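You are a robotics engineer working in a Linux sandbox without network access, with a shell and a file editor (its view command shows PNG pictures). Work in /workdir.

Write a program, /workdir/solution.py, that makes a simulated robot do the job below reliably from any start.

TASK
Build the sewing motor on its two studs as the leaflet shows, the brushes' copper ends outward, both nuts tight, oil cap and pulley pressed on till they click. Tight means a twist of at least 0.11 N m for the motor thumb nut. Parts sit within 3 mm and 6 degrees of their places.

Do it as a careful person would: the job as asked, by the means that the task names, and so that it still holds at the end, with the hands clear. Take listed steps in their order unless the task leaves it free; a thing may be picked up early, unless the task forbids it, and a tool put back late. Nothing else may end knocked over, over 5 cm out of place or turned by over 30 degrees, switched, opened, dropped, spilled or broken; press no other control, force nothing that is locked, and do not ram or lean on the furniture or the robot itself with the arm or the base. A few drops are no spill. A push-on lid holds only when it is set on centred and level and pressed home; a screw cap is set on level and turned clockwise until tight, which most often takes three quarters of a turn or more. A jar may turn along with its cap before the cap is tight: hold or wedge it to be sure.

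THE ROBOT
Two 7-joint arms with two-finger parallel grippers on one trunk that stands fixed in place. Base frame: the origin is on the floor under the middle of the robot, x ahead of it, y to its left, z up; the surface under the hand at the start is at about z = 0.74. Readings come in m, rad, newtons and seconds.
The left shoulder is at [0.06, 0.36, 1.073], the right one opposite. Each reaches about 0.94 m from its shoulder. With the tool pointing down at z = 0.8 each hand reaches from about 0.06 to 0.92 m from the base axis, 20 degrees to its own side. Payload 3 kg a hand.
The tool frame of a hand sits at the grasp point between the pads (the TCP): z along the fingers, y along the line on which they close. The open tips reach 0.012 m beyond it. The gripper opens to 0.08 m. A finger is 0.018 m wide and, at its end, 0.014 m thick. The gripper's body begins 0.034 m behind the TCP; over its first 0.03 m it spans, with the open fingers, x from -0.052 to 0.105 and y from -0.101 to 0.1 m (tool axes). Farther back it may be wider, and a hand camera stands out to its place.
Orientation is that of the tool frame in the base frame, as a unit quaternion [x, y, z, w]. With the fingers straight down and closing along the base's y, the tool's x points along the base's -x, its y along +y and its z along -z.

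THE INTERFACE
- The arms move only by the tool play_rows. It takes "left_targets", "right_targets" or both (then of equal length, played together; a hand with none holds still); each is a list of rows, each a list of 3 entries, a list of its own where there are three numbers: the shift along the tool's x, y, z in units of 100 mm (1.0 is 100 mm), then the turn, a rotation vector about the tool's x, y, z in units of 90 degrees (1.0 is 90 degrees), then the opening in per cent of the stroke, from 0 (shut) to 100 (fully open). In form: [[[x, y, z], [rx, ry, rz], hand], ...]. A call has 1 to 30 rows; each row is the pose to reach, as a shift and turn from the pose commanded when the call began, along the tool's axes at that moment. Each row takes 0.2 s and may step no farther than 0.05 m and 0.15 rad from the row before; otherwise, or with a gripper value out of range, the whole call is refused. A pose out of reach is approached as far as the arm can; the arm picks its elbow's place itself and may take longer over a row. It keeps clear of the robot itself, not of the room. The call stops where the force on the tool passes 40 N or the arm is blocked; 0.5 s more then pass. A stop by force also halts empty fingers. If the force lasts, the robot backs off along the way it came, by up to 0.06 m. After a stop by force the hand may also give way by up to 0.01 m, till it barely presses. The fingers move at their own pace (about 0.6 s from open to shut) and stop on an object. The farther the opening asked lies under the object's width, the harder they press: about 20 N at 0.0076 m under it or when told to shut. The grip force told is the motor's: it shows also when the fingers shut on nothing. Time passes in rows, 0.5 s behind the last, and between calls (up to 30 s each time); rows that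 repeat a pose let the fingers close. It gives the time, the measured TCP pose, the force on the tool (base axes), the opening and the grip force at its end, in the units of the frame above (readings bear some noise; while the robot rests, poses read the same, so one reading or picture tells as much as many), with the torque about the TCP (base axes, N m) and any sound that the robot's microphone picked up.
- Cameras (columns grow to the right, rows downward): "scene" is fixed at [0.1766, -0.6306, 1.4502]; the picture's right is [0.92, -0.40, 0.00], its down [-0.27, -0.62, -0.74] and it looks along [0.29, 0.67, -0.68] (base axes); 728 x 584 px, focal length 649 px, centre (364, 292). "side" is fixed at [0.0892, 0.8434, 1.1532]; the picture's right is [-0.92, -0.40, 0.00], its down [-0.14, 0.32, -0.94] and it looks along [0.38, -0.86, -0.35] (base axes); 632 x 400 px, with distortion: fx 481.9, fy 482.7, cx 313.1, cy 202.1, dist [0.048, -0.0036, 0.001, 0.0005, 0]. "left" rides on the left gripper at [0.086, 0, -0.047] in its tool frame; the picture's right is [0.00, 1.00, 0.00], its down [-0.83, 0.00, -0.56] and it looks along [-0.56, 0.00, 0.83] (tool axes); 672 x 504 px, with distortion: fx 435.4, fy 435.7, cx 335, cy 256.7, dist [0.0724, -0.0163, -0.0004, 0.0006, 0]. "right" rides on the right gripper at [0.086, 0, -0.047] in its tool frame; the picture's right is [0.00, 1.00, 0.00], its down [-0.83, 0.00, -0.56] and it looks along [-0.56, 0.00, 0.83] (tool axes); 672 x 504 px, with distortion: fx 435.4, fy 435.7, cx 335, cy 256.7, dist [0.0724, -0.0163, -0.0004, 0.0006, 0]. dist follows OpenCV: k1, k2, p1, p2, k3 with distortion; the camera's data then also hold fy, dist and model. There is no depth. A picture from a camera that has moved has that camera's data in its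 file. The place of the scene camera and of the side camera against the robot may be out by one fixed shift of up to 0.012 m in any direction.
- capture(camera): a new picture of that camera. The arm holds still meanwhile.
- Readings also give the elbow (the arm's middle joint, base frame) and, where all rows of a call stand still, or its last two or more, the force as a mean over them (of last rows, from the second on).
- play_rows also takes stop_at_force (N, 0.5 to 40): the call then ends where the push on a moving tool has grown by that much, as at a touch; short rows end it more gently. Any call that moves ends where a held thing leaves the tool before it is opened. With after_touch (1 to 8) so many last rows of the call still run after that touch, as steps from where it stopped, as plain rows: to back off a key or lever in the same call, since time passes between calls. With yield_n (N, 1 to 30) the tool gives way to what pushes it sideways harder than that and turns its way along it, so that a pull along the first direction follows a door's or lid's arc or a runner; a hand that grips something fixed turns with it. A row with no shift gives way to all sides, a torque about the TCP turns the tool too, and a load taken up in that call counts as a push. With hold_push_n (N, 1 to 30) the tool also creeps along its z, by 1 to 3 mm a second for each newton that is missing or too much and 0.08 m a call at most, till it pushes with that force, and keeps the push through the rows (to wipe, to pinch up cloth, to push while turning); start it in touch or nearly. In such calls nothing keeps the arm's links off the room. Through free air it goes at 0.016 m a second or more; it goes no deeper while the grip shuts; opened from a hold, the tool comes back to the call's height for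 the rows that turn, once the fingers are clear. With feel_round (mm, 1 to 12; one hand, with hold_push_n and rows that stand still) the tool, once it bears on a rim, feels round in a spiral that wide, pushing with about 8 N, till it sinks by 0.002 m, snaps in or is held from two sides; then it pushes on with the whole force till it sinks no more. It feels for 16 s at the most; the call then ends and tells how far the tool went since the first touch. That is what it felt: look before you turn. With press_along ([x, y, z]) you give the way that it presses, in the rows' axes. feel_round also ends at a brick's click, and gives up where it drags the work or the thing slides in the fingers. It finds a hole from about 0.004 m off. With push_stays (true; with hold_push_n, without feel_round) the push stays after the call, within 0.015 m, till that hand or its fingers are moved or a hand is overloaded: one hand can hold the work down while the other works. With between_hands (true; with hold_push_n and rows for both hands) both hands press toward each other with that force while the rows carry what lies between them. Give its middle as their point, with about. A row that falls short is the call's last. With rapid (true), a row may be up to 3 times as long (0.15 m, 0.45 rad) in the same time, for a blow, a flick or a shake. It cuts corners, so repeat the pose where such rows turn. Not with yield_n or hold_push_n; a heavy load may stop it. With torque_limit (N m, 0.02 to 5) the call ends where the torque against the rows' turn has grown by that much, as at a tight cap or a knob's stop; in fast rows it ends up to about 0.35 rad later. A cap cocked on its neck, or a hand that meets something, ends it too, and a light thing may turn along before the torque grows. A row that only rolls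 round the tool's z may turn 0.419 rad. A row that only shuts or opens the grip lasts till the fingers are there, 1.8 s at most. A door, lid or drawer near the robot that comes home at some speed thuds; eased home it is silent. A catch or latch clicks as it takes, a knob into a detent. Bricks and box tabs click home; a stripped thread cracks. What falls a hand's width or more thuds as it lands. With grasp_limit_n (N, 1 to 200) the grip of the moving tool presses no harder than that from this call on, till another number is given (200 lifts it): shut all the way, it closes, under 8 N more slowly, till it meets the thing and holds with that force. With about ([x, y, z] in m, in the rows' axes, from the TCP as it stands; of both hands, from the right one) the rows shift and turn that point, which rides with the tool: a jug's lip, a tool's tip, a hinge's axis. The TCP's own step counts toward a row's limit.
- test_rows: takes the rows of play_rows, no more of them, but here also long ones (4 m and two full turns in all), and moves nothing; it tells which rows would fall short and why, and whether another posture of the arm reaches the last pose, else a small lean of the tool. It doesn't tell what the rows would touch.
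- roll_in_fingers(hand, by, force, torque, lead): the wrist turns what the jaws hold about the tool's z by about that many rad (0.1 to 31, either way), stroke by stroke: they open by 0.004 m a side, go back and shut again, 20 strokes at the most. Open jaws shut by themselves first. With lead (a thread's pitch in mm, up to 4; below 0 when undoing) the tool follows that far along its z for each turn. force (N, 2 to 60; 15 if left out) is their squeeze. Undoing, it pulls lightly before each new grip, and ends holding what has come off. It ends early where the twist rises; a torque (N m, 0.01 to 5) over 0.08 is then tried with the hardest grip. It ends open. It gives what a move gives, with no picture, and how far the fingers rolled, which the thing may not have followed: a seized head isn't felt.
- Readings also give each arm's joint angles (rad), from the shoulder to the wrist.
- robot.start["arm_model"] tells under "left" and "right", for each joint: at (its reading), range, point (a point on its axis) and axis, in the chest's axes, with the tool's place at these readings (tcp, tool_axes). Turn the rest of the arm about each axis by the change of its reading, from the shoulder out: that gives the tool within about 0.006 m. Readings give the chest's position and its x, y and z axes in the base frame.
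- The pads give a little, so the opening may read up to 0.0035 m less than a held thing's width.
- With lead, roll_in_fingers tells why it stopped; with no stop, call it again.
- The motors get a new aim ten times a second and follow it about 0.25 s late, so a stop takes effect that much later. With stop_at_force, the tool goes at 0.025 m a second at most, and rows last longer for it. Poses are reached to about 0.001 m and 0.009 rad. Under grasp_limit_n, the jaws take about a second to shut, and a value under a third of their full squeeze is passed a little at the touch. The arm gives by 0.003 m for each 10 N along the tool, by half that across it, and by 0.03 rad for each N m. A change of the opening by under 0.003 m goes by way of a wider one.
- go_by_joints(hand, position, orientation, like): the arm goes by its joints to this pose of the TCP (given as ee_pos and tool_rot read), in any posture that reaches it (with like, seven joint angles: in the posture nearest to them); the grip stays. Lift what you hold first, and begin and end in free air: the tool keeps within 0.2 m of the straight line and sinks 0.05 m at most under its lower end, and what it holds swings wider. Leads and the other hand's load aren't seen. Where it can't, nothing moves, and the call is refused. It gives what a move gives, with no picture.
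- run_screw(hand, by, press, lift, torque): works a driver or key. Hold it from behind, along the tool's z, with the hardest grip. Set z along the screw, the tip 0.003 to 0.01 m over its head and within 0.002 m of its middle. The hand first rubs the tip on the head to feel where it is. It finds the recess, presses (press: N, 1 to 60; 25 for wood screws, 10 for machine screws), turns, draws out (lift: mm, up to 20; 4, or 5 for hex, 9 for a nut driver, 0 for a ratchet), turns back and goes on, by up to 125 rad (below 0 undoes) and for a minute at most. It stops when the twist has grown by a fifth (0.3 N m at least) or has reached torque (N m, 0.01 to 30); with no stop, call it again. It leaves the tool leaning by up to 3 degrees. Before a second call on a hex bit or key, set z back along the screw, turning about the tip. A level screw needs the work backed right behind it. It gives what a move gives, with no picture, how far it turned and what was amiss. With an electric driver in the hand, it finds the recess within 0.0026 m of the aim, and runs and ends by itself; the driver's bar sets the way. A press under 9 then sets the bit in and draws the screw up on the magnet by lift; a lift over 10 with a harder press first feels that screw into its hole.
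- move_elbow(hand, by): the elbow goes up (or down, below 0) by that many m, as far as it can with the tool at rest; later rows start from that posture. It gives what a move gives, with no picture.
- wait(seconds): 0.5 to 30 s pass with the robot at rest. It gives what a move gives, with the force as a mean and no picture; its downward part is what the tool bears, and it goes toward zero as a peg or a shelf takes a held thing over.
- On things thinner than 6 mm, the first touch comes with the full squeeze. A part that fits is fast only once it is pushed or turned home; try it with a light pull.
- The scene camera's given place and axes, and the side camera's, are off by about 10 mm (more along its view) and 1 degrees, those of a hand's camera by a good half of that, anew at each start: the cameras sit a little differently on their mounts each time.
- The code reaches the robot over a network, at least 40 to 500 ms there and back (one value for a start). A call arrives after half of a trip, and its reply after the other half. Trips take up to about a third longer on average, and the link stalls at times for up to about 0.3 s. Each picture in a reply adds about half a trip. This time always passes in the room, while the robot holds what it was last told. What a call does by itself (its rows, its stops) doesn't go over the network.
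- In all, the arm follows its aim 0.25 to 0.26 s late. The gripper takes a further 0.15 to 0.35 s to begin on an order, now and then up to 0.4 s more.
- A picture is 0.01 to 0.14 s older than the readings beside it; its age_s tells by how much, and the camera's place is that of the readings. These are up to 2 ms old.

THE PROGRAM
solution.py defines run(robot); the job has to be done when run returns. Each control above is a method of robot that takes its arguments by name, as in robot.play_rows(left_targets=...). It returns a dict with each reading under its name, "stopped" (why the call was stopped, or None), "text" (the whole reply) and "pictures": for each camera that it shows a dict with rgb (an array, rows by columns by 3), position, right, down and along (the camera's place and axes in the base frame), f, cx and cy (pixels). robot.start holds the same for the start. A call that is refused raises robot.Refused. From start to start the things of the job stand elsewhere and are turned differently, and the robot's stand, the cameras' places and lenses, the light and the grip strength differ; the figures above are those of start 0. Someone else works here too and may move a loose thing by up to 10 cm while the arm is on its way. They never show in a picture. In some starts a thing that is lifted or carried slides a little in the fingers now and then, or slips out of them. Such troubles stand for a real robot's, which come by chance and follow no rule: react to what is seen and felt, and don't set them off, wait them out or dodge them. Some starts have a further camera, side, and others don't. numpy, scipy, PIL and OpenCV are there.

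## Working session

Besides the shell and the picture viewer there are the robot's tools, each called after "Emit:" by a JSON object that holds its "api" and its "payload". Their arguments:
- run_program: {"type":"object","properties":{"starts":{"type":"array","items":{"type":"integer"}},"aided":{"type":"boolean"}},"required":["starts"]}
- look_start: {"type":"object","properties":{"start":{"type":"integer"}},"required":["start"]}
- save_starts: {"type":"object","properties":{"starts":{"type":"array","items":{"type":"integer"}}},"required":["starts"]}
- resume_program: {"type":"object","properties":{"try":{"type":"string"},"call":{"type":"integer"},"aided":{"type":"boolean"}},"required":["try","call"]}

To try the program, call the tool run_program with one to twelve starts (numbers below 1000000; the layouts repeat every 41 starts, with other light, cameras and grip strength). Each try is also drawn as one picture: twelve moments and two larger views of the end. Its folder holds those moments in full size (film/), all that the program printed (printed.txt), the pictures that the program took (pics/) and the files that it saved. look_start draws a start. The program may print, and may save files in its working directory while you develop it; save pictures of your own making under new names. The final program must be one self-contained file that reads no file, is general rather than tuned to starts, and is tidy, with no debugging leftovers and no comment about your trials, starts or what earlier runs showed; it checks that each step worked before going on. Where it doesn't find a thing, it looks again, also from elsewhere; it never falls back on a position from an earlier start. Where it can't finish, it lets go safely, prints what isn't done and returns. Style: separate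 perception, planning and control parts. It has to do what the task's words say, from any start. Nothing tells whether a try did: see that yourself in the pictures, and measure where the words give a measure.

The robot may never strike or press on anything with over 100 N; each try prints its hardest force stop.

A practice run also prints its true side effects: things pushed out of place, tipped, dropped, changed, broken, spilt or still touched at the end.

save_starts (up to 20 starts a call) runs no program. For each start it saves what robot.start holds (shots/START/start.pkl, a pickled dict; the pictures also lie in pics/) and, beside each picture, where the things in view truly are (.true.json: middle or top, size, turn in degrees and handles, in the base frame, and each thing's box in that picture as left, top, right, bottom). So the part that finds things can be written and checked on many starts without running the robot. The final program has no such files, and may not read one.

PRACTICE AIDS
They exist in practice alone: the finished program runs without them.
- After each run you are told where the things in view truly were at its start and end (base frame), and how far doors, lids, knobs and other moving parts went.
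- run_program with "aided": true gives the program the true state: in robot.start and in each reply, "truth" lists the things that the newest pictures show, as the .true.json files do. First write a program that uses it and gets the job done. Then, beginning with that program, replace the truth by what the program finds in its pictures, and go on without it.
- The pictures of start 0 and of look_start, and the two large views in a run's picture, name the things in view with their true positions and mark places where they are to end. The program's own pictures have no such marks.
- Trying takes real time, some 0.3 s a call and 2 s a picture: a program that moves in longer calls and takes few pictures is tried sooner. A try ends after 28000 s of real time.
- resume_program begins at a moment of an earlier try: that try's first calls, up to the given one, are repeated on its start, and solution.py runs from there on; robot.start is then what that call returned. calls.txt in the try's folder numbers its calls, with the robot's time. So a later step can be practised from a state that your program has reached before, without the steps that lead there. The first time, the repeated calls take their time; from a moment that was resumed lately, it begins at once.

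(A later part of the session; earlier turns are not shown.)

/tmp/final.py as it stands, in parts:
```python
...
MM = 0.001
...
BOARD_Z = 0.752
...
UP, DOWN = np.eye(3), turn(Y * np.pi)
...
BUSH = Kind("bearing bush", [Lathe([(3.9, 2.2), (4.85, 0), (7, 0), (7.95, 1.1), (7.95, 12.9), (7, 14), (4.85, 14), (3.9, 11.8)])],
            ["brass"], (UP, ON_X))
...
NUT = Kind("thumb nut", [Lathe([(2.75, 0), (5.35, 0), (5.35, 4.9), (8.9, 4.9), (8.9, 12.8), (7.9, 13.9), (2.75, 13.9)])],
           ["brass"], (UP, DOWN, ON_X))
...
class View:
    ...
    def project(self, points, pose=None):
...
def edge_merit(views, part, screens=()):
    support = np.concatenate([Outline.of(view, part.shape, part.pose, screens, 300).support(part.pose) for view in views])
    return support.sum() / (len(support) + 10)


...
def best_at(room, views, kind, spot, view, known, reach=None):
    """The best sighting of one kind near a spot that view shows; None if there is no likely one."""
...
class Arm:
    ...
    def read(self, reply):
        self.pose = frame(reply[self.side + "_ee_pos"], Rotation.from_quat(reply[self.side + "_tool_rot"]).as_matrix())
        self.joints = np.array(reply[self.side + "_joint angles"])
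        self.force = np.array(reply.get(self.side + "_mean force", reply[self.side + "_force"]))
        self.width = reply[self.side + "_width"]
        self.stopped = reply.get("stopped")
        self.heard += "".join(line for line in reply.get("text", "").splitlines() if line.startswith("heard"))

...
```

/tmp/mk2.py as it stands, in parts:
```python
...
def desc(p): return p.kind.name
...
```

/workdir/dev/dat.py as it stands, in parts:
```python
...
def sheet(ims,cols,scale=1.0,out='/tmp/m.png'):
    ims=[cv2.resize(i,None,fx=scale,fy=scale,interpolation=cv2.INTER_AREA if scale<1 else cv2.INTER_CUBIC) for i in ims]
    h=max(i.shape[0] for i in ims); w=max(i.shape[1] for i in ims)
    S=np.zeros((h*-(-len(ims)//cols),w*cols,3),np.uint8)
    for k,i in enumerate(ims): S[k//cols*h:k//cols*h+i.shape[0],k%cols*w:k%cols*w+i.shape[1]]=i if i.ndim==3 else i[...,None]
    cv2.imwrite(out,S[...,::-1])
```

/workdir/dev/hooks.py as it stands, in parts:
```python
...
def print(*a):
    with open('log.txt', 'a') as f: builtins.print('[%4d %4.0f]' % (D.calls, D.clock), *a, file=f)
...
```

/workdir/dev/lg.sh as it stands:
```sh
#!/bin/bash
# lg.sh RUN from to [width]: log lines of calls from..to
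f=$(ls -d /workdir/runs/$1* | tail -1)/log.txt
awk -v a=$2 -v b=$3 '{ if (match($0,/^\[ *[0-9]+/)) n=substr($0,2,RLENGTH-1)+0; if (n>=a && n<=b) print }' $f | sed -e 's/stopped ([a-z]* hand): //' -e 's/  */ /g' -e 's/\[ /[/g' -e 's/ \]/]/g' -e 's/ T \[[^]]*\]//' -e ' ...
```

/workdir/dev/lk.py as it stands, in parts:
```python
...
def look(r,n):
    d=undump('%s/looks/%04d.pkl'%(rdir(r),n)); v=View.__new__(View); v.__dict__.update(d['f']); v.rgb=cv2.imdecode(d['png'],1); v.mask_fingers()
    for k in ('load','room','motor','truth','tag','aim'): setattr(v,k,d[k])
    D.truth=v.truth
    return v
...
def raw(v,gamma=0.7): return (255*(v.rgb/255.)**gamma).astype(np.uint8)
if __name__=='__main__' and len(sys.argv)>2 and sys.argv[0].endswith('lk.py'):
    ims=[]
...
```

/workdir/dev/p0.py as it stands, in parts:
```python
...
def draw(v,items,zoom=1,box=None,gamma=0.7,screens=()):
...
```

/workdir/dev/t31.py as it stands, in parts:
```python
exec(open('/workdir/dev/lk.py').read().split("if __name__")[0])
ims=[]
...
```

```bash
cd /workdir; grep -E "==|base" runs/036_start167/log.txt | sed -E 's/.*\] ==(.*)/\1/; s/miss.*base/base/; s/ F \[.*//' | awk '{k=$0; sub(/^\[[^]]*\]/,"",k); printf "%s;", $0} END {print ""}' | sed 's/  */ /g' | cut -c1-3500; dev/lg.sh 036_start167 690 860 170
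```

```text
[ 58 82] found motor base at [336.1 -3.8 73.1] tilt 0 yaw 164 m0.00 truth-[-0.1 -0.2 -0.1] tilt0; lower bush real 322;[ 77 140] base [336.1 -3.7] 163.54 m0.57 ;[ 81 149] base [335.8 -4. ] 163.58 m0.50 ;[ 84 152] base [335.8 -3.8] 163.64 m0.50 ;[ 87 156] base [336. -3.8] 163.55 m0.46 ;[ 90 159] base [336. -3.7] 163.56 m0.49 ;[ 93 162] base [335.9 -3.7] 163.56 m0.50 ;[ 96 165] base [336.1 -4.1] 163.59 m0.46 ;[ 99 168] base [336. -4.1] 163.58 m0.49 ;[ 102 171] base [335.9 -4.2] 163.58 m0.47 ;[ 105 174] base [336. -3.6] 163.57 m0.50 ; lower wick real 469;[ 126 200] base [336. -3.6] 163.53 m0.58 ;[ 130 210] base [336. -3.9] 163.55 m0.43 ;[ 133 213] base [335.9 -4. ] 163.54 m0.48 ;[ 136 216] base [336.1 -4.3] 163.57 m0.48 ;[ 139 219] base [336. -4.2] 163.56 m0.48 ;[ 142 222] base [335.8 -3.9] 163.58 m0.51 ;[ 145 225] base [336.1 -4.2] 163.59 m0.46 ;[ 148 228] base [336.2 -4.1] 163.58 m0.47 ; brush plate real 565;[ 169 256] base [335.9 -3.9] 163.72 m0.51 ;[ 173 261] base [336.1 -3.8] 163.78 m0.50 ;[ 176 265] base [336. -3.9] 163.69 m0.51 ; first brush real 689;[ 207 312] base [335.8 -3.9] 163.74 m0.42 ;[ 211 320] base [335.8 -3.7] 163.64 m0.39 ;[ 214 324] base [336. -4.2] 163.50 m0.41 ;[ 217 327] base [336. -3.7] 163.64 m0.41 ;[ 220 330] base [335.9 -4. ] 163.75 m0.39 ;[ 223 333] base [336.2 -3.8] 163.60 m0.39 ; second brush real 775;[ 247 370] base [336.4 -4.1] 163.67 m0.56 ;[ 251 378] base [336.2 -3.9] 163.59 m0.55 ; field stack real 840;[ 275 413] base [335.4 -3.8] 163.65 m0.48 ;[ 279 418] base [336.4 -3.6] 162.84 m0.45 ;[ 282 421] base [336. -3.6] 162.70 m0.47 ;[ 285 423] base [336.2 -3.7] 162.65 m0.44 ; armature real 962; armature real 973; armature real 1037; armature real 1046; armature real 1052;[ 342 502] base [336.1 -3.4] 162.59 m0.56 ;[ 346 508] base [336.1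 -3.4] 162.85 m0.52 ; fan real 1127;[ 367 538] base [336.1 -3.3] 162.59 m0.46 ;[ 371 542] base [336.1 -3.3] 162.11 m0.44 ;[ 374 546] base [335.9 -3.3] 162.16 m0.41 ; thrust washer real 1207;[ 402 582] base [336.1 -3.3] 162.49 m0.44 ;[ 406 588] base [336.3 -3.5] 162.65 m0.42 ; upper shield real 1280;[ 431 619] base [335.8 -3.3] 162.71 m0.42 ;[ 435 624] base [335.8 -3. ] 162.14 m0.43 ;[ 438 627] base [336.1 -3.2] 162.38 m0.41 ;[ 441 630] base [336.1 -3.2] 162.08 m0.38 ; upper bush real 1371;[ 461 658] base [336.1 -3.2] 162.09 m0.43 ;[ 465 662] base [336. -3.] 161.78 m0.39 ;[ 468 665] base [336. -3.1] 161.95 m0.42 ; upper wick real 1466;[ 497 699] base [335.8 -2.9] 161.99 m0.41 ;[ 501 705] base [336. -3.] 162.27 m0.45 ;[ 504 708] base [336.4 -3.5] 162.54 m0.42 ;[ 507 712] base [336.8 -3.5] 162.69 m0.42 ; oil cap real 1569; oil cap real 1661; oil cap real 1723;[ 576 817] base [335.9 -3.6] 162.94 m0.41 ;[ 580 822] base [335.7 -3.6] 163.15 m0.40 ;[ 583 825] base [336. -3.6] 162.85 m0.37 ;[ 586 828] base [336. -3.3] 162.18 m0.41 ;[ 589 831] base [336. -3.3] 162.12 m0.39 ;[ 592 834] base [336. -3.3] 162.62 m0.37 ;[ 595 838] base [336.2 -3.6] 162.49 m0.39 ; first sleeve real 1820;[ 618 870] base [336.2 -3.9] 163.73 m0.45 ;[ 622 875] base [336.4 -3.7] 163.65 m0.38 ;[ 625 878] base [337.8 -4.2] 163.70 m0.36 ;[ 628 881] base [337.7 -4.1] 163.71 m0.33 ; second sleeve real 1888;[ 652 912] base [336. -3.7] 163.51 m0.52 ;[ 656 917] base [335.7 -3.8] 163.32 m0.47 ; first nut real 1940;[ 679 950] base [336.1 -3.6] 163.31 m0.44 ;[ 683 955] base [336.1 -3.6] 163.59 m0.49 ; second nut real 2623; second nut real 2681;[ 785 1187] base [334.2 -3.9] 164.88 m0.47 ;[ 789 1192] base [333.8 -4.3] 165.15 m0.41
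[728 1098] ~ limit 0.080 rows 10 stopped in row 6 ( w17.0 g30.9 F [0. -0.4 0.9] []
[730 1102] ~ limit 0.080 rows 10 stopped in row 2 ( w17.0 g30.6 F [-0.2 -1.3 0.4] []
[732 1109] ~ limit 0.140 rows 20 stopped in row 8 ( w17.0 g30.8 F [-1.3 0.1 0.] []
[734 1114] ~ limit 0.140 rows 20 stopped in row 3 ( w16.9 g31.2 F [-0.9 0.5 1.] []
[736 1123] ~ limit 0.140 rows 20 stopped in row 13 w17.2 g31.1 F [0.5 0.1 -0.8] []
[743 1131] seated thumb nut at [309.8 2.7 143.1] tilt 1 yaw 165 m0.71 off [-0.3 -0.1 1.1]
[743 1131] == second nut real 2623
[743 1131] plan right thumb nut lean 0 head 0 c4.3 open+5 SKEW PUT lean 0 tilt 0 at [462.2 141.2]
[748 1140] resight thumb nut at [590.1 -343.7 -5.] tilt 0 yaw -0 m0.70 moved [-0.5 0.3 0.]
[758 1152] gripped w16.5 in hand [-0.5 -2. 20.5] vs [-0.5 -2. 20.5] m0.18 grip 30.8 
[759 1154] > set_down
[764 1161] load m0.30 w16.4 
[764 1161] > let_go
[766 1165] . z21.1 F [0.4 0.4 1.] stopped in row 8 (right hand): FORCE; lies on the row's line, as far along as t
[768 1167] == second nut real 2681
[768 1167] plan right thumb nut lean 0 head -30 c0.1 open+14 
[772 1172] resight thumb nut at [459.7 140.5 7.] tilt 0 yaw 0 m0.73 moved [-2.5 -0.7 0.]
[780 1181] gripped w16.8 in hand [0. -0.1 15.8] vs [0. 0.4 16.3] m0.67 grip 31.2 
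[785 1187] load m0.60 w16.8 
[785 1187] miss(tool) [-2.1 0.2] z190.1 pose-aim [0.5 -0.2 -0.1] base [334.2 -3.9] 164.88 m0.47 F [0.01 -0.09 -0.13]
[787 1190] pushed True in 1 short -1.2 F [-0.1 0.1 0.5]
[789 1192] load m0.60 w16.8 
[789 1192] miss(tool) [0.3 -0.3] z163.6 pose-aim [-0.1 0.5 1.2] base [333.8 -4.3] 165.15 m0.41 F [0.13 0. -0.3]
[790 1194] . z155.9 F [0. -0.5 0.7] stopped in row 3 (right hand): FORCE; lies on the row's line, as far along as t
[790 1194] pushed True in 1 short 0.6 F [0. -0.5 0.7]
[834 1343] ~ limit 0.080 rows 10 stopped in row 10 w16.7 g30.9 F [6.8 -1.8 -0.1] []
[838 1356] ~ limit 0.080 rows 10 stopped in row 8 ( w17.0 g31.4 F [6.5 -1.7 -0.1] []
[842 1368] ~ limit 0.080 rows 10 stopped in row 5 ( w16.9 g31.2 F [4.2 1. 0.1] []
[844 1376] ~ limit 0.080 rows 10 stopped in row 9 ( w16.8 g31.3 F [4. 0. -0.1] []
[846 1386] ~ limit 0.140 rows 20 stopped in row 20 w16.9 g30.6 F [0.1 -0.4 1.2] []
[848 1392] ~ limit 0.140 rows 20 stopped in row 6 ( w0.1 g21.6 F [-1. -0.2 0.1] []
[849 1392] REAL TIME OUT
[850 1392] REAL TIME OUT
[850 1392] Traceback (most recent call last):
 File "solution.py", line 2574, in build
 if not builder.complete(step):
 ~~~~~~~~~~~~~~~~^^^^^^
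 File "solution.py", line 2540, in complete
 if self.attempt(step):
 ~~~~~~~~~~~~^^^^^^
 File "solution.py", line 2683, in g
 try: return f(*a, **k)
 ~^^^^^^^^^
 File "solution.py", line 2647, in g
 r = f(*a, **k)
 File "solution.py", line 2556, in attempt
 return self.transfer(plan_step(self.room, self.bench.arms, self.motor, step, self.bench.loose(step.kind)), step)
 ~~~~~~~~~~~~~^^^^^^^^^^^^^^^^^^^^^^^^^^^^^^^^^^^^^^^^^^^^^^^^^^^^^^^^^^^^^^^^^^^^^^^^^^^^^^^^^^^^^^^^^^^^
 File "solution.py", line 2505, in transfer
 self.fit(plan.arm, step)
 ~~~~~~~~^^^^^^^^^^^^^^^^
 File "solution.py", line 2473, in fit
 felt = self.insert(arm, step)
 File "solution.py", line 2424, in insert
 self.screw_down(arm, step, height)
 ~~~~~~~~~~~~~~~^^^^^^^^^^^^^^^^^^^
 File "solution.py", line 2451, in screw_down
 tight = seated and (sum(stopped_by(TIGHTER, 40 * DEG, 2 * DEG) for _ in range(3)) > 1 or stopped_by(TIGHT, 40 * DEG, 2 * DEG))
 ~~~^^^^^^^^^^^^^^^^^^^^^^^^^^^^^^^^^^^^^^^^^^^^^^^^^^^^^^^^^^
 File "solution.py", line 2451, in <genexpr>
 tight = seated and (sum(stopped_by(TIGHTER, 40 * DEG, 2 * DEG) for _ in range(3)) > 1 or stopped_by(TIGHT, 40 * DEG, 2 * DEG))
 ~~~~~~~~~~^^^^^^^^^^^^^^^^^^^^^^^^^^^^
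 File "solution.py", line 2444, in stopped_by
 arm.play([(arm.aim, NUT_OPENING)] + [(pose, NUT_OPENING) for pose in back] + [(start, NUT_OPENING), (start, 0)])
 ~~~~~~~~^^^^^^^^^^^^^^^^^^^^^^^^^^^^^^^^^^^^^^^^^^^^^^^^^^^^^^^^^^^^^^^^^^^^^^^^^^^^^^^^^^^^^^^^^^^^^^^^^^^^^^^^
 File "solution.py", line 1988, in play
 self.read(self.robot.play_rows(**{self.side + "_targets": targets}, **options))
 ~~~~~~~~~~~~~~~~~~~~^^^^^^^^^^^^^^^^^^^^^^^^^^^^^^^^^^^^^^^^^^^^^^^^
 File "solution.py", line 2627, in g
 if time.time() - D.t0 > D.limit: print('REAL TIME OUT'); raise SystemExit
 ^^^^^^^^^^^^^^^^
SystemExit

During handling of the above exception, another exception occurred:

Traceback (most recent call last):
 File "solution.py", line 2703, in run
 else: _run(spy)
 ~~~~^^^^^
 File "solution.py", line 2590, in run
 return build(bench)
 File "solution.py", line 2577, in build
 builder.clear_away()
 ~~~~~~~~~~~~~~~~~~^^
 File "solution.py", line 2563, in clear_away
 self.free_hand(arm)
 ~~~~~~~~~~~~~~^^^^^
 File "solution.py", line 2350, in free_hand
 arm.withdraw()
 ~~~~~~~~~~~~^^
 File "solution.py", line 2033, in withdraw
 self.grip(opening)
 ~~~~~~~~~^^^^^^^^^
 File "solution.py", line 2022, in grip
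 self.play([(self.aim, opening)])
 ~~~~~~~~~^^^^^^^^^^^^^^^^^^^^^^^
 File "solution.py", line 1988, in play
 self.read(self.robot.play_rows(**{self.side + "_targets": targets}, **options))
 ~~~~~~~~~~~~~~~~~~~~^^^^^^^^^^^^^^^^^^^^^^^^^^^^^^^^^^^^^^^^^^^^^^^^
 File "solution.py", line 2627, in g
 if time.time() - D.t0 > D.limit: print('REAL TIME OUT'); raise SystemExit
 ^^^^^^^^^^^^^^^^
SystemExit

[850 1392] END real 3706 cpu 153
[854 1392] true sewing motor board [-88.7 -17.6 1.] tilt 0 yaw 105
[854 1392] true belt pulley [-219. 208.6 8.] tilt 0 yaw -92
[854 1392] true folded red t-shirt [150.3 -688.8 19.] tilt 0 yaw 106
[854 1392] true bearing bush [-12.7 -3.7 32.] tilt 0 yaw -6
[854 1392] true felt oil wick [-12.5 -4.6 35.] tilt 0 yaw 139
[854 1392] true brush plate [-13. -2.7 50.] tilt 0 yaw 16
[854 1392] true carbon brush [-7.7 -18.9 51.] tilt 0 yaw -165
[854 1392] true carbon brush [-16.1 13. 51.] tilt 0 yaw 16
[854 1392] true lower end shield [-12.7 -3.7 73.] tilt 0 yaw -164
[854 1392] true field stack [-12.7 -3.7 82.] tilt 0 yaw 16
[854 1392] true armature [-11.8 -3.4 88.] tilt 2 yaw 59
[854 1392] true cooling fan [-11.8 -3.4 110.] tilt 2 yaw 113
[854 1392] true upper end shield [-12.7 -3.7 112.] tilt 0 yaw 16
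[854 1392] true thrust washer [-12. -2.4 116.] tilt 2 yaw 118
[854 1392] true bearing bush [-12. -2.4 125.] tilt 2 yaw -133
[854 1392] true felt oil wick [-13. -2.7 128.] tilt 0 yaw 116
[854 1392] true stud sleeve [-37.6 -11.3 130.] tilt 0 yaw 143
[854 1392] true stud sleeve [13.4 3.3 130.] tilt 0 yaw 137
[854 1392] true oil cap [-12. -2.4 130.] tilt 0 yaw 143
[854 1392] true motor thumb nut [-37.9 -10.3 142.] tilt 0 yaw -173
[854 1392] true motor thumb nut [13.4 3.3 142.] tilt 0 yaw -105
```

```bash
cd /workdir; dev/lg.sh 036_start126 240 307 170 | grep -v "load m\|miss(tool)"; echo; dev/lg.sh 036_start128 690 881 170 | grep -v "load m\|miss(tool)" | head -70
```

```text
[245 340] pushed True in 1 short -0.9 F [-0.1 0.9 0.]
[258 354] seated oil wick at [335.3 -3.9 40.4] tilt 4 yaw 163 m0.32 truth-[-1.3 0.9 1.6] tilt20 off [-0.7 -0.4 5.4]
[265 364] seated oil wick at [334.9 -3.8 39.8] tilt 3 yaw 164 m0.43 truth-[-0.9 0.8 2.2] tilt20 off [-1. 0.1 4.8]
[271 374] seated oil wick at [334.3 -3.6 42.4] tilt 3 yaw 164 m0.47 truth-[-0.3 0.6 -0.4] tilt20 off [-1.5 0.2 7.4]
[271 374] > press_down
[286 401] seated oil wick at [335. -3.9 38.9] tilt 3 yaw 163 m0.43 truth-[-0. -0.1 3.1] tilt19 off [-0.8 0.2 3.9]
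[292 411] seated oil wick at [334.6 -4. 41.3] tilt 5 yaw 164 m0.50 truth-[0.4 -0. 0.7] tilt19 off [-1.4 0.1 6.3]
[292 411] > press_down
[307 438] seated oil wick at [335.6 -3.9 39.8] tilt 5 yaw 164 m0.82 truth-[-0.6 -1.1 2.2] tilt7 off [-0.5 -0.2 4.8]

[739 1170] seated thumb nut at [440.8 92.9 141.] tilt 1 yaw 29 m0.29 off [0.1 -0.5 -0.9]
[743 1176] seated thumb nut at [441. 93.1 138.7] tilt 0 yaw 28 m0.64 off [0. -0. -3.2]
[743 1176] == second nut real 2674
[743 1176] plan left thumb nut lean 39 head 107 c7.2 open+14 PUT lean -30 tilt 111 at [466.6 -154.3]
[748 1185] resight bearing bush at [237.4 -45.8 -5.] tilt 0 yaw 0 m0.48 truth-[179.6 126.8 37.] tilt0 moved [0. 0.1 0.]
[748 1185] > look_everywhere
[776 1224] refresh 8 views: missing ['thumb nut'] new []
[776 1224] > uncover
[776 1224] > look_everywhere
[801 1258] refresh 8 views: missing [] new ['thumb nut at [276.8 462.2 8.9] tilt 90 yaw -169 m0.24 ']
[801 1258] == second nut real 2783
[801 1258] plan left thumb nut lean 30 head -175 c4.2 open+14 PUT lean 30 tilt 90 at [469. -158.2]
[805 1268] resight None moved 
[805 1268] > refute
[805 1268] > look_near
[809 1272] refresh 1 views: missing ['thumb nut'] new []
[812 1276] refresh 2 views: missing ['thumb nut'] new []
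[815 1282] refresh 3 views: missing ['thumb nut'] new []
[815 1282] > look_everywhere
[840 1316] refresh 8 views: missing [] new ['thumb nut at [276.7 481.6 8.9] tilt 90 yaw 5 m0.24 ']
[840 1316] == second nut real 2858
[840 1316] plan left thumb nut lean -29 head 4 c6.3 open+14 PUT lean -29 tilt 90 at [469. -158.4]
[845 1332] resight None moved 
[845 1332] > refute
[845 1332] > look_near
[849 1340] refresh 1 views: missing ['thumb nut'] new []
[852 1344] refresh 2 views: missing ['thumb nut'] new []
[855 1350] refresh 3 views: missing ['thumb nut'] new []
[855 1350] > uncover
[855 1350] > uncover
[855 1350] > uncover
[855 1350] > look_everywhere
[880 1384] refresh 8 views: missing ['thumb nut'] new []
[880 1384] second nut: it isn't to be found
[881 1390] Not done: the first nut doesn't resist with the twist that makes it tight; the second nut isn't fitted; the pulley isn't fitted
[881 1390] END real 2953 cpu 162
```

```bash
cd /workdir; ls runs/036_start167 runs/036_start167/film | head -40; sed -n '785,800p;830,850p' runs/036_start167/calls.txt | cut -c1-200
```

```text
runs/036_start167:
calls.txt
film
film.png
log.txt
looks
pics
printed.txt
solution.py
state

runs/036_start167/film:
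00_0s.png
01_45s.png
02_116s.png
03_187s.png
04_260s.png
05_366s.png
06_503s.png
07_689s.png
08_899s.png
09_1109s.png
10_1301s.png
11_1393s.png
785 1187.2 s capture
786 1188.6 s play_rows
787 1190.5 s play_rows
788 1191.7 s wait
789 1191.8 s capture
790 1193.8 s play_rows
791 1197.2 s play_rows
792 1199.9 s play_rows
793 1203.2 s play_rows
794 1205.8 s play_rows
795 1209.2 s play_rows
796 1211.8 s play_rows
797 1215.2 s play_rows
798 1217.9 s play_rows
799 1221.2 s play_rows
800 1223.9 s play_rows
830 1326.4 s play_rows
831 1330.4 s play_rows
832 1334.3 s play_rows
833 1338.2 s play_rows
834 1342.6 s play_rows
835 1346.1 s play_rows
836 1348.8 s play_rows
837 1352.8 s play_rows
838 1355.8 s play_rows
839 1359.8 s play_rows
840 1362.4 s play_rows
841 1366.5 s play_rows
842 1368.3 s play_rows
843 1372.0 s play_rows
844 1375.8 s play_rows
845 1379.5 s play_rows
846 1386.5 s play_rows
847 1389.8 s play_rows
848 1391.6 s play_rows
849 1391.8 s capture
850 1392.1 s capture
```

```bash
cd /workdir; grep -n "==" runs/036_start128/log.txt | tail -12 | cut -c1-60; dev/lg.sh 036_start128 600 743 170 | grep -v "load m" | tail -32; grep -h "true" runs/036_start128/log.txt | tail -8; cat runs/036*/log.txt | awk '/==/{t=$0; sub(/.*== /,"",t); sub(/ real.*/,"",t)} /plan /{k=$0; sub(/.*plan (left|right) /,"",k); sub(/ lean.*/,"",k); sk=($0~/SKEW/)} /gripped/{w=$0; sub(/.*gripped w/,"",w); sub(/ .*/,"",w); if(!sk) a[k]=a[k]" "w} END{for(k in a) print k":"a[k]}' | cut -c1-330
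```

```text
179:[ 421  612] == upper shield real 1235
196:[ 457  658] == upper bush real 1354
208:[ 484  690] == upper wick real 1422
221:[ 513  730] == oil cap real 1496
233:[ 544  774] == first sleeve real 1595
248:[ 576  815] == second sleeve real 1678
260:[ 600  845] == first nut real 1732
263:[ 606  859] == first nut real 1754
266:[ 611  866] == first nut real 1767
287:[ 743 1176] == second nut real 2674
295:[ 801 1258] == second nut real 2783
305:[ 840 1316] == second nut real 2858
[600 845] seated stud sleeve at [392.9 67.4 129.7] tilt 1 yaw 28 m0.60 truth-[0.1 -0.4 0.3] tilt0 off [0.1 -0.1 -0.2]
[600 845] == first nut real 1732
[600 845] plan right thumb nut lean 47 head -49 c7.2 open+14 PUT lean -29 tilt 104 at [468.8 -158.9]
[606 859] resight thumb nut at [237.4 -45.9 -5.] tilt 180 yaw -180 m0.46 moved [-0.2 -0.2 -0.]
[606 859] == first nut real 1754
[606 859] plan right thumb nut lean 47 head -74 c6.6 open+14 PUT lean -29 tilt 104 at [468.6 -157.1]
[611 866] resight thumb nut at [237.7 -146.2 -5.] tilt 0 yaw -0 m0.49 moved [0.2 0.4 0.]
[611 866] == first nut real 1767
[611 866] plan left thumb nut lean -0 head 15 c0.6 open+14 
[618 880] resight thumb nut at [240.8 -145.6 -5.] tilt 0 yaw 180 m0.57 moved [3.1 0.6 -0.]
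[624 887] gripped w16.8 in hand [0.5 -0.1 18.3] vs [0.5 0.6 16.7] m0.33 grip 30.2 
[629 893] miss(tool) [-0.8 -0.4] z190.0 pose-aim [0.1 0.3 0.] base [415.9 80.1] 27.96 m0.41 F [0.16 0.15 -0.22]
[631 898] pushed True in 1 short 0.1 F [0.4 -0.2 0.3]
[633 899] miss(tool) [0.2 0.4] z167.3 pose-aim [-0.6 -0.5 -0.] base [415.3 79.9] 28.40 m0.37 F [-0.1 -0.2 -0.2]
[634 901] . z162.4 F [-0.1 -1.2 -0.3] stopped in row 3 (left hand): FORCE; lies on the row's line, as far along as th
[636 903] . z162.2 F [0.5 0.2 0.2] stopped in row 2 (left hand): FORCE; lies on the row's line, as far along as th
[638 906] . z161.7 F [-0.1 0.3 0.5] stopped in row 2 (left hand): FORCE; lies on the row's line, as far along as th
[640 908] . z162.0 F [-0.4 0. 0.7] stopped in row 2 (left hand): FORCE; lies on the row's line, as far along as th
[642 910] . z161.7 F [0.8 -0.8 -0.6] stopped in row 2 (left hand): FORCE; lies on the row's line, as far along as th
[644 912] . z161.8 F [-0.6 -0.4 1.] stopped in row 2 (left hand): FORCE; lies on the row's line, as far along as th
[646 914] . z161.9 F [-0.5 0.2 0.6] stopped in row 2 (left hand): FORCE; lies on the row's line, as far along as th
[648 916] . z161.8 F [0.7 0.4 0.3] stopped in row 2 (left hand): FORCE; lies on the row's line, as far along as th
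[650 918] . z161.2 F [0.6 0.7 -0.6] stopped in row 2 (left hand): FORCE; lies on the row's line, as far along as th
[652 920] pushed True in 19 short -1.0 F [-0.2 0.7 -0.1]
[739 1170] seated thumb nut at [440.8 92.9 141.] tilt 1 yaw 29 m0.29 off [0.1 -0.5 -0.9]
[743 1176] seated thumb nut at [441. 93.1 138.7] tilt 0 yaw 28 m0.64 off [0. -0. -3.2]
[743 1176] == second nut real 2674
[743 1176] plan left thumb nut lean 39 head 107 c7.2 open+14 PUT lean -30 tilt 111 at [466.6 -154.3]
[ 885 1390]   true upper end shield [  0.5  -0.  112. ] tilt 0 yaw -180
[ 885 1390]   true thrust washer [ -0.4   0.5 116. ] tilt 0 yaw -105
[ 885 1390]   true bearing bush [ -0.4   0.5 125. ] tilt 0 yaw -34
[ 885 1390]   true felt oil wick [  0.5  -0.  128. ] tilt 0 yaw -150
[ 885 1390]   true stud sleeve [-26.4   0.6 130. ] tilt 0 yaw -93
[ 885 1390]   true stud sleeve [ 26.4  -0.1 130. ] tilt 0 yaw -77
[ 885 1390]   true oil cap [  0.5  -0.  130. ] tilt 0 yaw -121
[ 885 1390]   true motor thumb nut [ 26.4  -0.1 142. ] tilt 180 yaw 152
thrust washer: 14.5 14.7 15.0 14.7 14.4 14.8 14.8 14.9 14.8 14.6 14.7 14.6 15.1 14.9 14.4 14.7 14.6 14.7
fan: 37.5 37.5 38.1 38.3 37.8 37.3 38.1 38.0 38.0 37.6 37.3 37.1
oil wick: 26.7 26.6 27.0 27.0 26.4 26.8 26.8 26.9 26.4 26.9 26.6 26.4 26.7 26.5 26.6 26.9 26.4 26.3 26.6 26.8 27.2 26.6
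stud sleeve: 10.9 10.4 10.9 11.2 10.9 11.1 11.1 10.9 11.0 11.2 10.7 10.9 8.5 10.8 10.7 11.0 11.1 11.0 10.9 10.9 11.2 10.9 11.3 10.9 11.3 10.9 11.0 10.9 11.0 10.8 11.2 10.7 10.3 10.8 10.9 11.1 10.6 10.8 11.1
pulley: 21.5 20.8 20.8 21.3 20.6 20.7 21.0 21.0 20.9
upper shield: 52.8 53.3 67.9 53.2 53.3 53.0 53.6 52.7 67.2 67.7 53.5 52.9 53.4 53.4 52.8 52.9 67.4 67.3 53.3 67.8 67.4 67.9 67.6 53.4
oil cap: 33.2 32.8 33.2 33.0 33.1 33.3 33.1 33.2 33.2 33.1 33.0 33.5 32.9 32.8 33.2 32.5 32.8 32.8 32.9
armature: 5.9 6.1 33.1 33.5 6.3 6.3 6.2 5.9 6.4 33.5 33.3 6.0 33.1 6.2 33.2 6.0 5.6 6.2 33.7 33.2 32.8 5.9 33.1 6.2 6.2 6.1 6.0 6.4 33.0 33.0 6.1 33.4 33.4 6.1 6.1
bearing bush: 14.4 14.4 14.8 14.4 14.9 14.7 14.2 15.0 14.2 14.9 15.1 14.3 14.7 14.5 14.7 14.4 14.6 14.8 14.7 14.3 14.7 15.0 14.8 15.0 14.5 14.6 14.2 14.7
thumb nut: 17.0 16.6 16.8 17.0 16.9 17.2 16.8 17.1 16.4 17.1 17.0 16.6 16.8 16.9 16.5 16.8 17.1 16.8 17.0 17.0 17.0 17.2 17.0 16.9 16.9 16.8
carbon brush: 14.9 14.6 14.7 14.8 5.8 15.0 5.8 14.5 15.1 14.9 14.9 5.5 14.4 5.8 14.7 14.5 14.9 14.8 14.6 33.4 53.2 54.0 14.5 5.6 14.8 14.4 14.8 14.9 14.9 15.0 14.5 14.4 14.3 14.7 14.9 14.7 14.4 15.0 15.1 14.7 14.5
field stack: 53.8 53.4 53.8 54.0 53.8 54.1 68.0 67.3 54.0 54.0 54.1 53.8 53.8 54.0
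brush plate: 53.5 67.5 53.4 53.0 53.4 53.5 53.4 66.8 53.4 67.0 53.2 67.3 53.2 67.3 53.6 53.7 53.5
```

```bash
cd /workdir; export OMP_NUM_THREADS=1 OPENBLAS_NUM_THREADS=1; grep -n "def sheet" -A8 dev/*.py | head -14; cat > dev/t33.py <<'E'
exec(open('/workdir/dev/lk.py').read().split("if __name__")[0])
def crop(v,p,items,r=45,zoom=4): return draw(v,items,zoom,(v.project(np.array(p)),r))
if __name__=='__main__':
  ims=[]
  for run,n,p in [('036_start128',606,(237.4,-45.9,-5)),('036_start128',611,(237.7,-146.2,-5)),('036_start128',618,(237.7,-146.2,-5)),('036_start128',748,(237.4,-45.9,-5)),('036_start167',772,(459.7,140.5,7))]:
    v=look(run,n); p=np.array(p)*MM+Z*BOARD_Z
    ims.append(crop(v,p,[],40,3))
    for rest in (UP,DOWN):
        K=copy.copy(NUT); K.rests=(rest,)
        s=best_at(v.room,[v],K,p,v,[],0.014); print(n,desc(s),'edge %.2f'%edge_merit([v],s)); ims.append(crop(v,p,[(s.shape,s.pose)],40,3))
    s=best_at(v.room,[v],BUSH,p,v,[],0.014); print(n,desc(s)); ims.append(crop(v,p,[(s.shape,s.pose)],40,3))
  sheet(ims,4,1.0)
E
python dev/t33.py
```

```text
dev/dat.py:7:def sheet(ims,cols,scale=1.0,out='/tmp/m.png'):
dev/dat.py-8-    ims=[cv2.resize(i,None,fx=scale,fy=scale,interpolation=cv2.INTER_AREA if scale<1 else cv2.INTER_CUBIC) for i in ims]
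dev/dat.py-9-    h=max(i.shape[0] for i in ims); w=max(i.shape[1] for i in ims)
dev/dat.py-10-    S=np.zeros((h*-(-len(ims)//cols),w*cols,3),np.uint8)
dev/dat.py-11-    for k,i in enumerate(ims): S[k//cols*h:k//cols*h+i.shape[0],k%cols*w:k%cols*w+i.shape[1]]=i if i.ndim==3 else i[...,None]
dev/dat.py-12-    cv2.imwrite(out,S[...,::-1])
606 thumb nut at [237.1 -45.5  -5. ] tilt 0 yaw 0 m0.44  edge 0.44
606 thumb nut at [237.3 -45.9  -5. ] tilt 180 yaw -180 m0.49  edge 0.49
606 bearing bush at [236.7 -44.7  -5. ] tilt 0 yaw 0 m0.42 truth-[179.3 124.7  37. ] tilt0
611 thumb nut at [ 237.7 -146.2   -5. ] tilt 0 yaw -0 m0.49  edge 0.49
611 thumb nut at [ 237.9 -146.3   -5. ] tilt 180 yaw -179 m0.47  edge 0.47
611 bearing bush at [ 238.1 -145.2   -5. ] tilt 0 yaw -0 m0.32 truth-[177.9 225.2  37. ] tilt0
618 thumb nut at [ 240.8 -145.6   -5. ] tilt 0 yaw -0 m0.55  edge 0.55
618 thumb nut at [ 238.2 -146.2   -5. ] tilt 180 yaw -180 m0.60  edge 0.60
618 bearing bush at [ 239.9 -145.8   -5. ] tilt 0 yaw -1 m0.35 truth-[176.1 225.8  37. ] tilt0
748 thumb nut at [237.3 -45.8  -5. ] tilt 0 yaw 0 m0.44  edge 0.44
748 thumb nut at [236.6 -45.4  -5. ] tilt 180 yaw 180 m0.35  edge 0.35
748 bearing bush at [237.4 -45.8  -5. ] tilt 0 yaw 0 m0.48 truth-[179.6 126.8  37. ] tilt0
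772 thumb nut at [459.7 140.5   7. ] tilt 0 yaw 0 m0.73  edge 0.73
772 thumb nut at [457.2 142.    7. ] tilt 180 yaw -180 m0.34  edge 0.34
772 bearing bush at [459. 141.   7.] tilt 0 yaw 0 m0.31 truth-[-125. -145.   25.] tilt0
```

View /tmp/m.png

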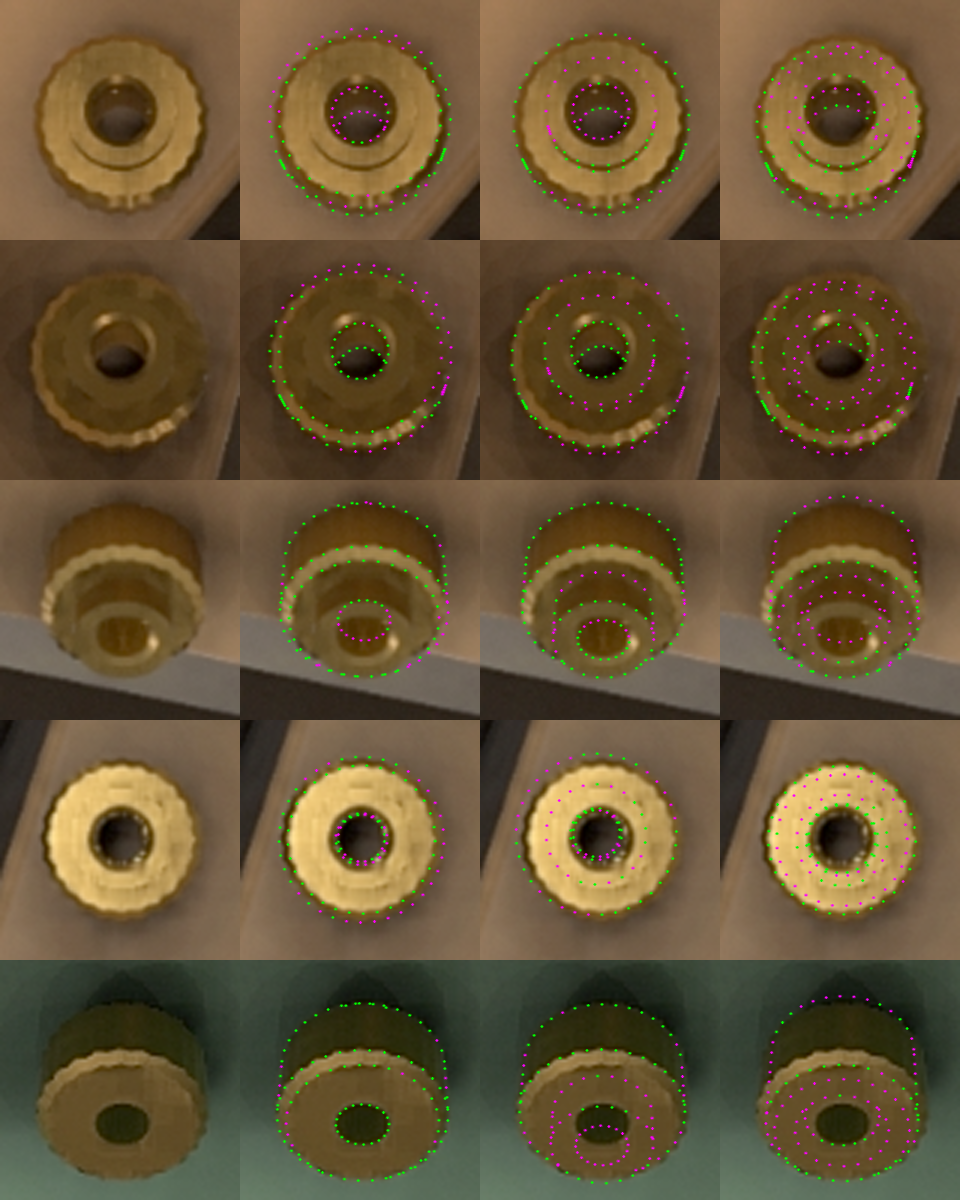

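```bash
cd /workdir; wc -l src/*; ls runs | tail -20
```

```text
    37 src/a_head.py
   252 src/b_geom.py
   224 src/c_kit.py
   206 src/d_view.py
   113 src/e1_calib.py
   239 src/e2_find.py
   164 src/e3_track.py
   105 src/f_kin.py
   142 src/g_room.py
   118 src/h_route.py
   326 src/i_grip.py
   160 src/k_arm.py
   162 src/m_bench.py
   343 src/n_job.py
  2591 total
029_start155
029_start160
030_start141
031_start141
032_start141
033_start141
034_start141
035_start141
036_start126
036_start128
036_start155
036_start167
036_start168
036_start183
036_start184
036_start199
036_start200
036_start201
036_start202
036_start203
```

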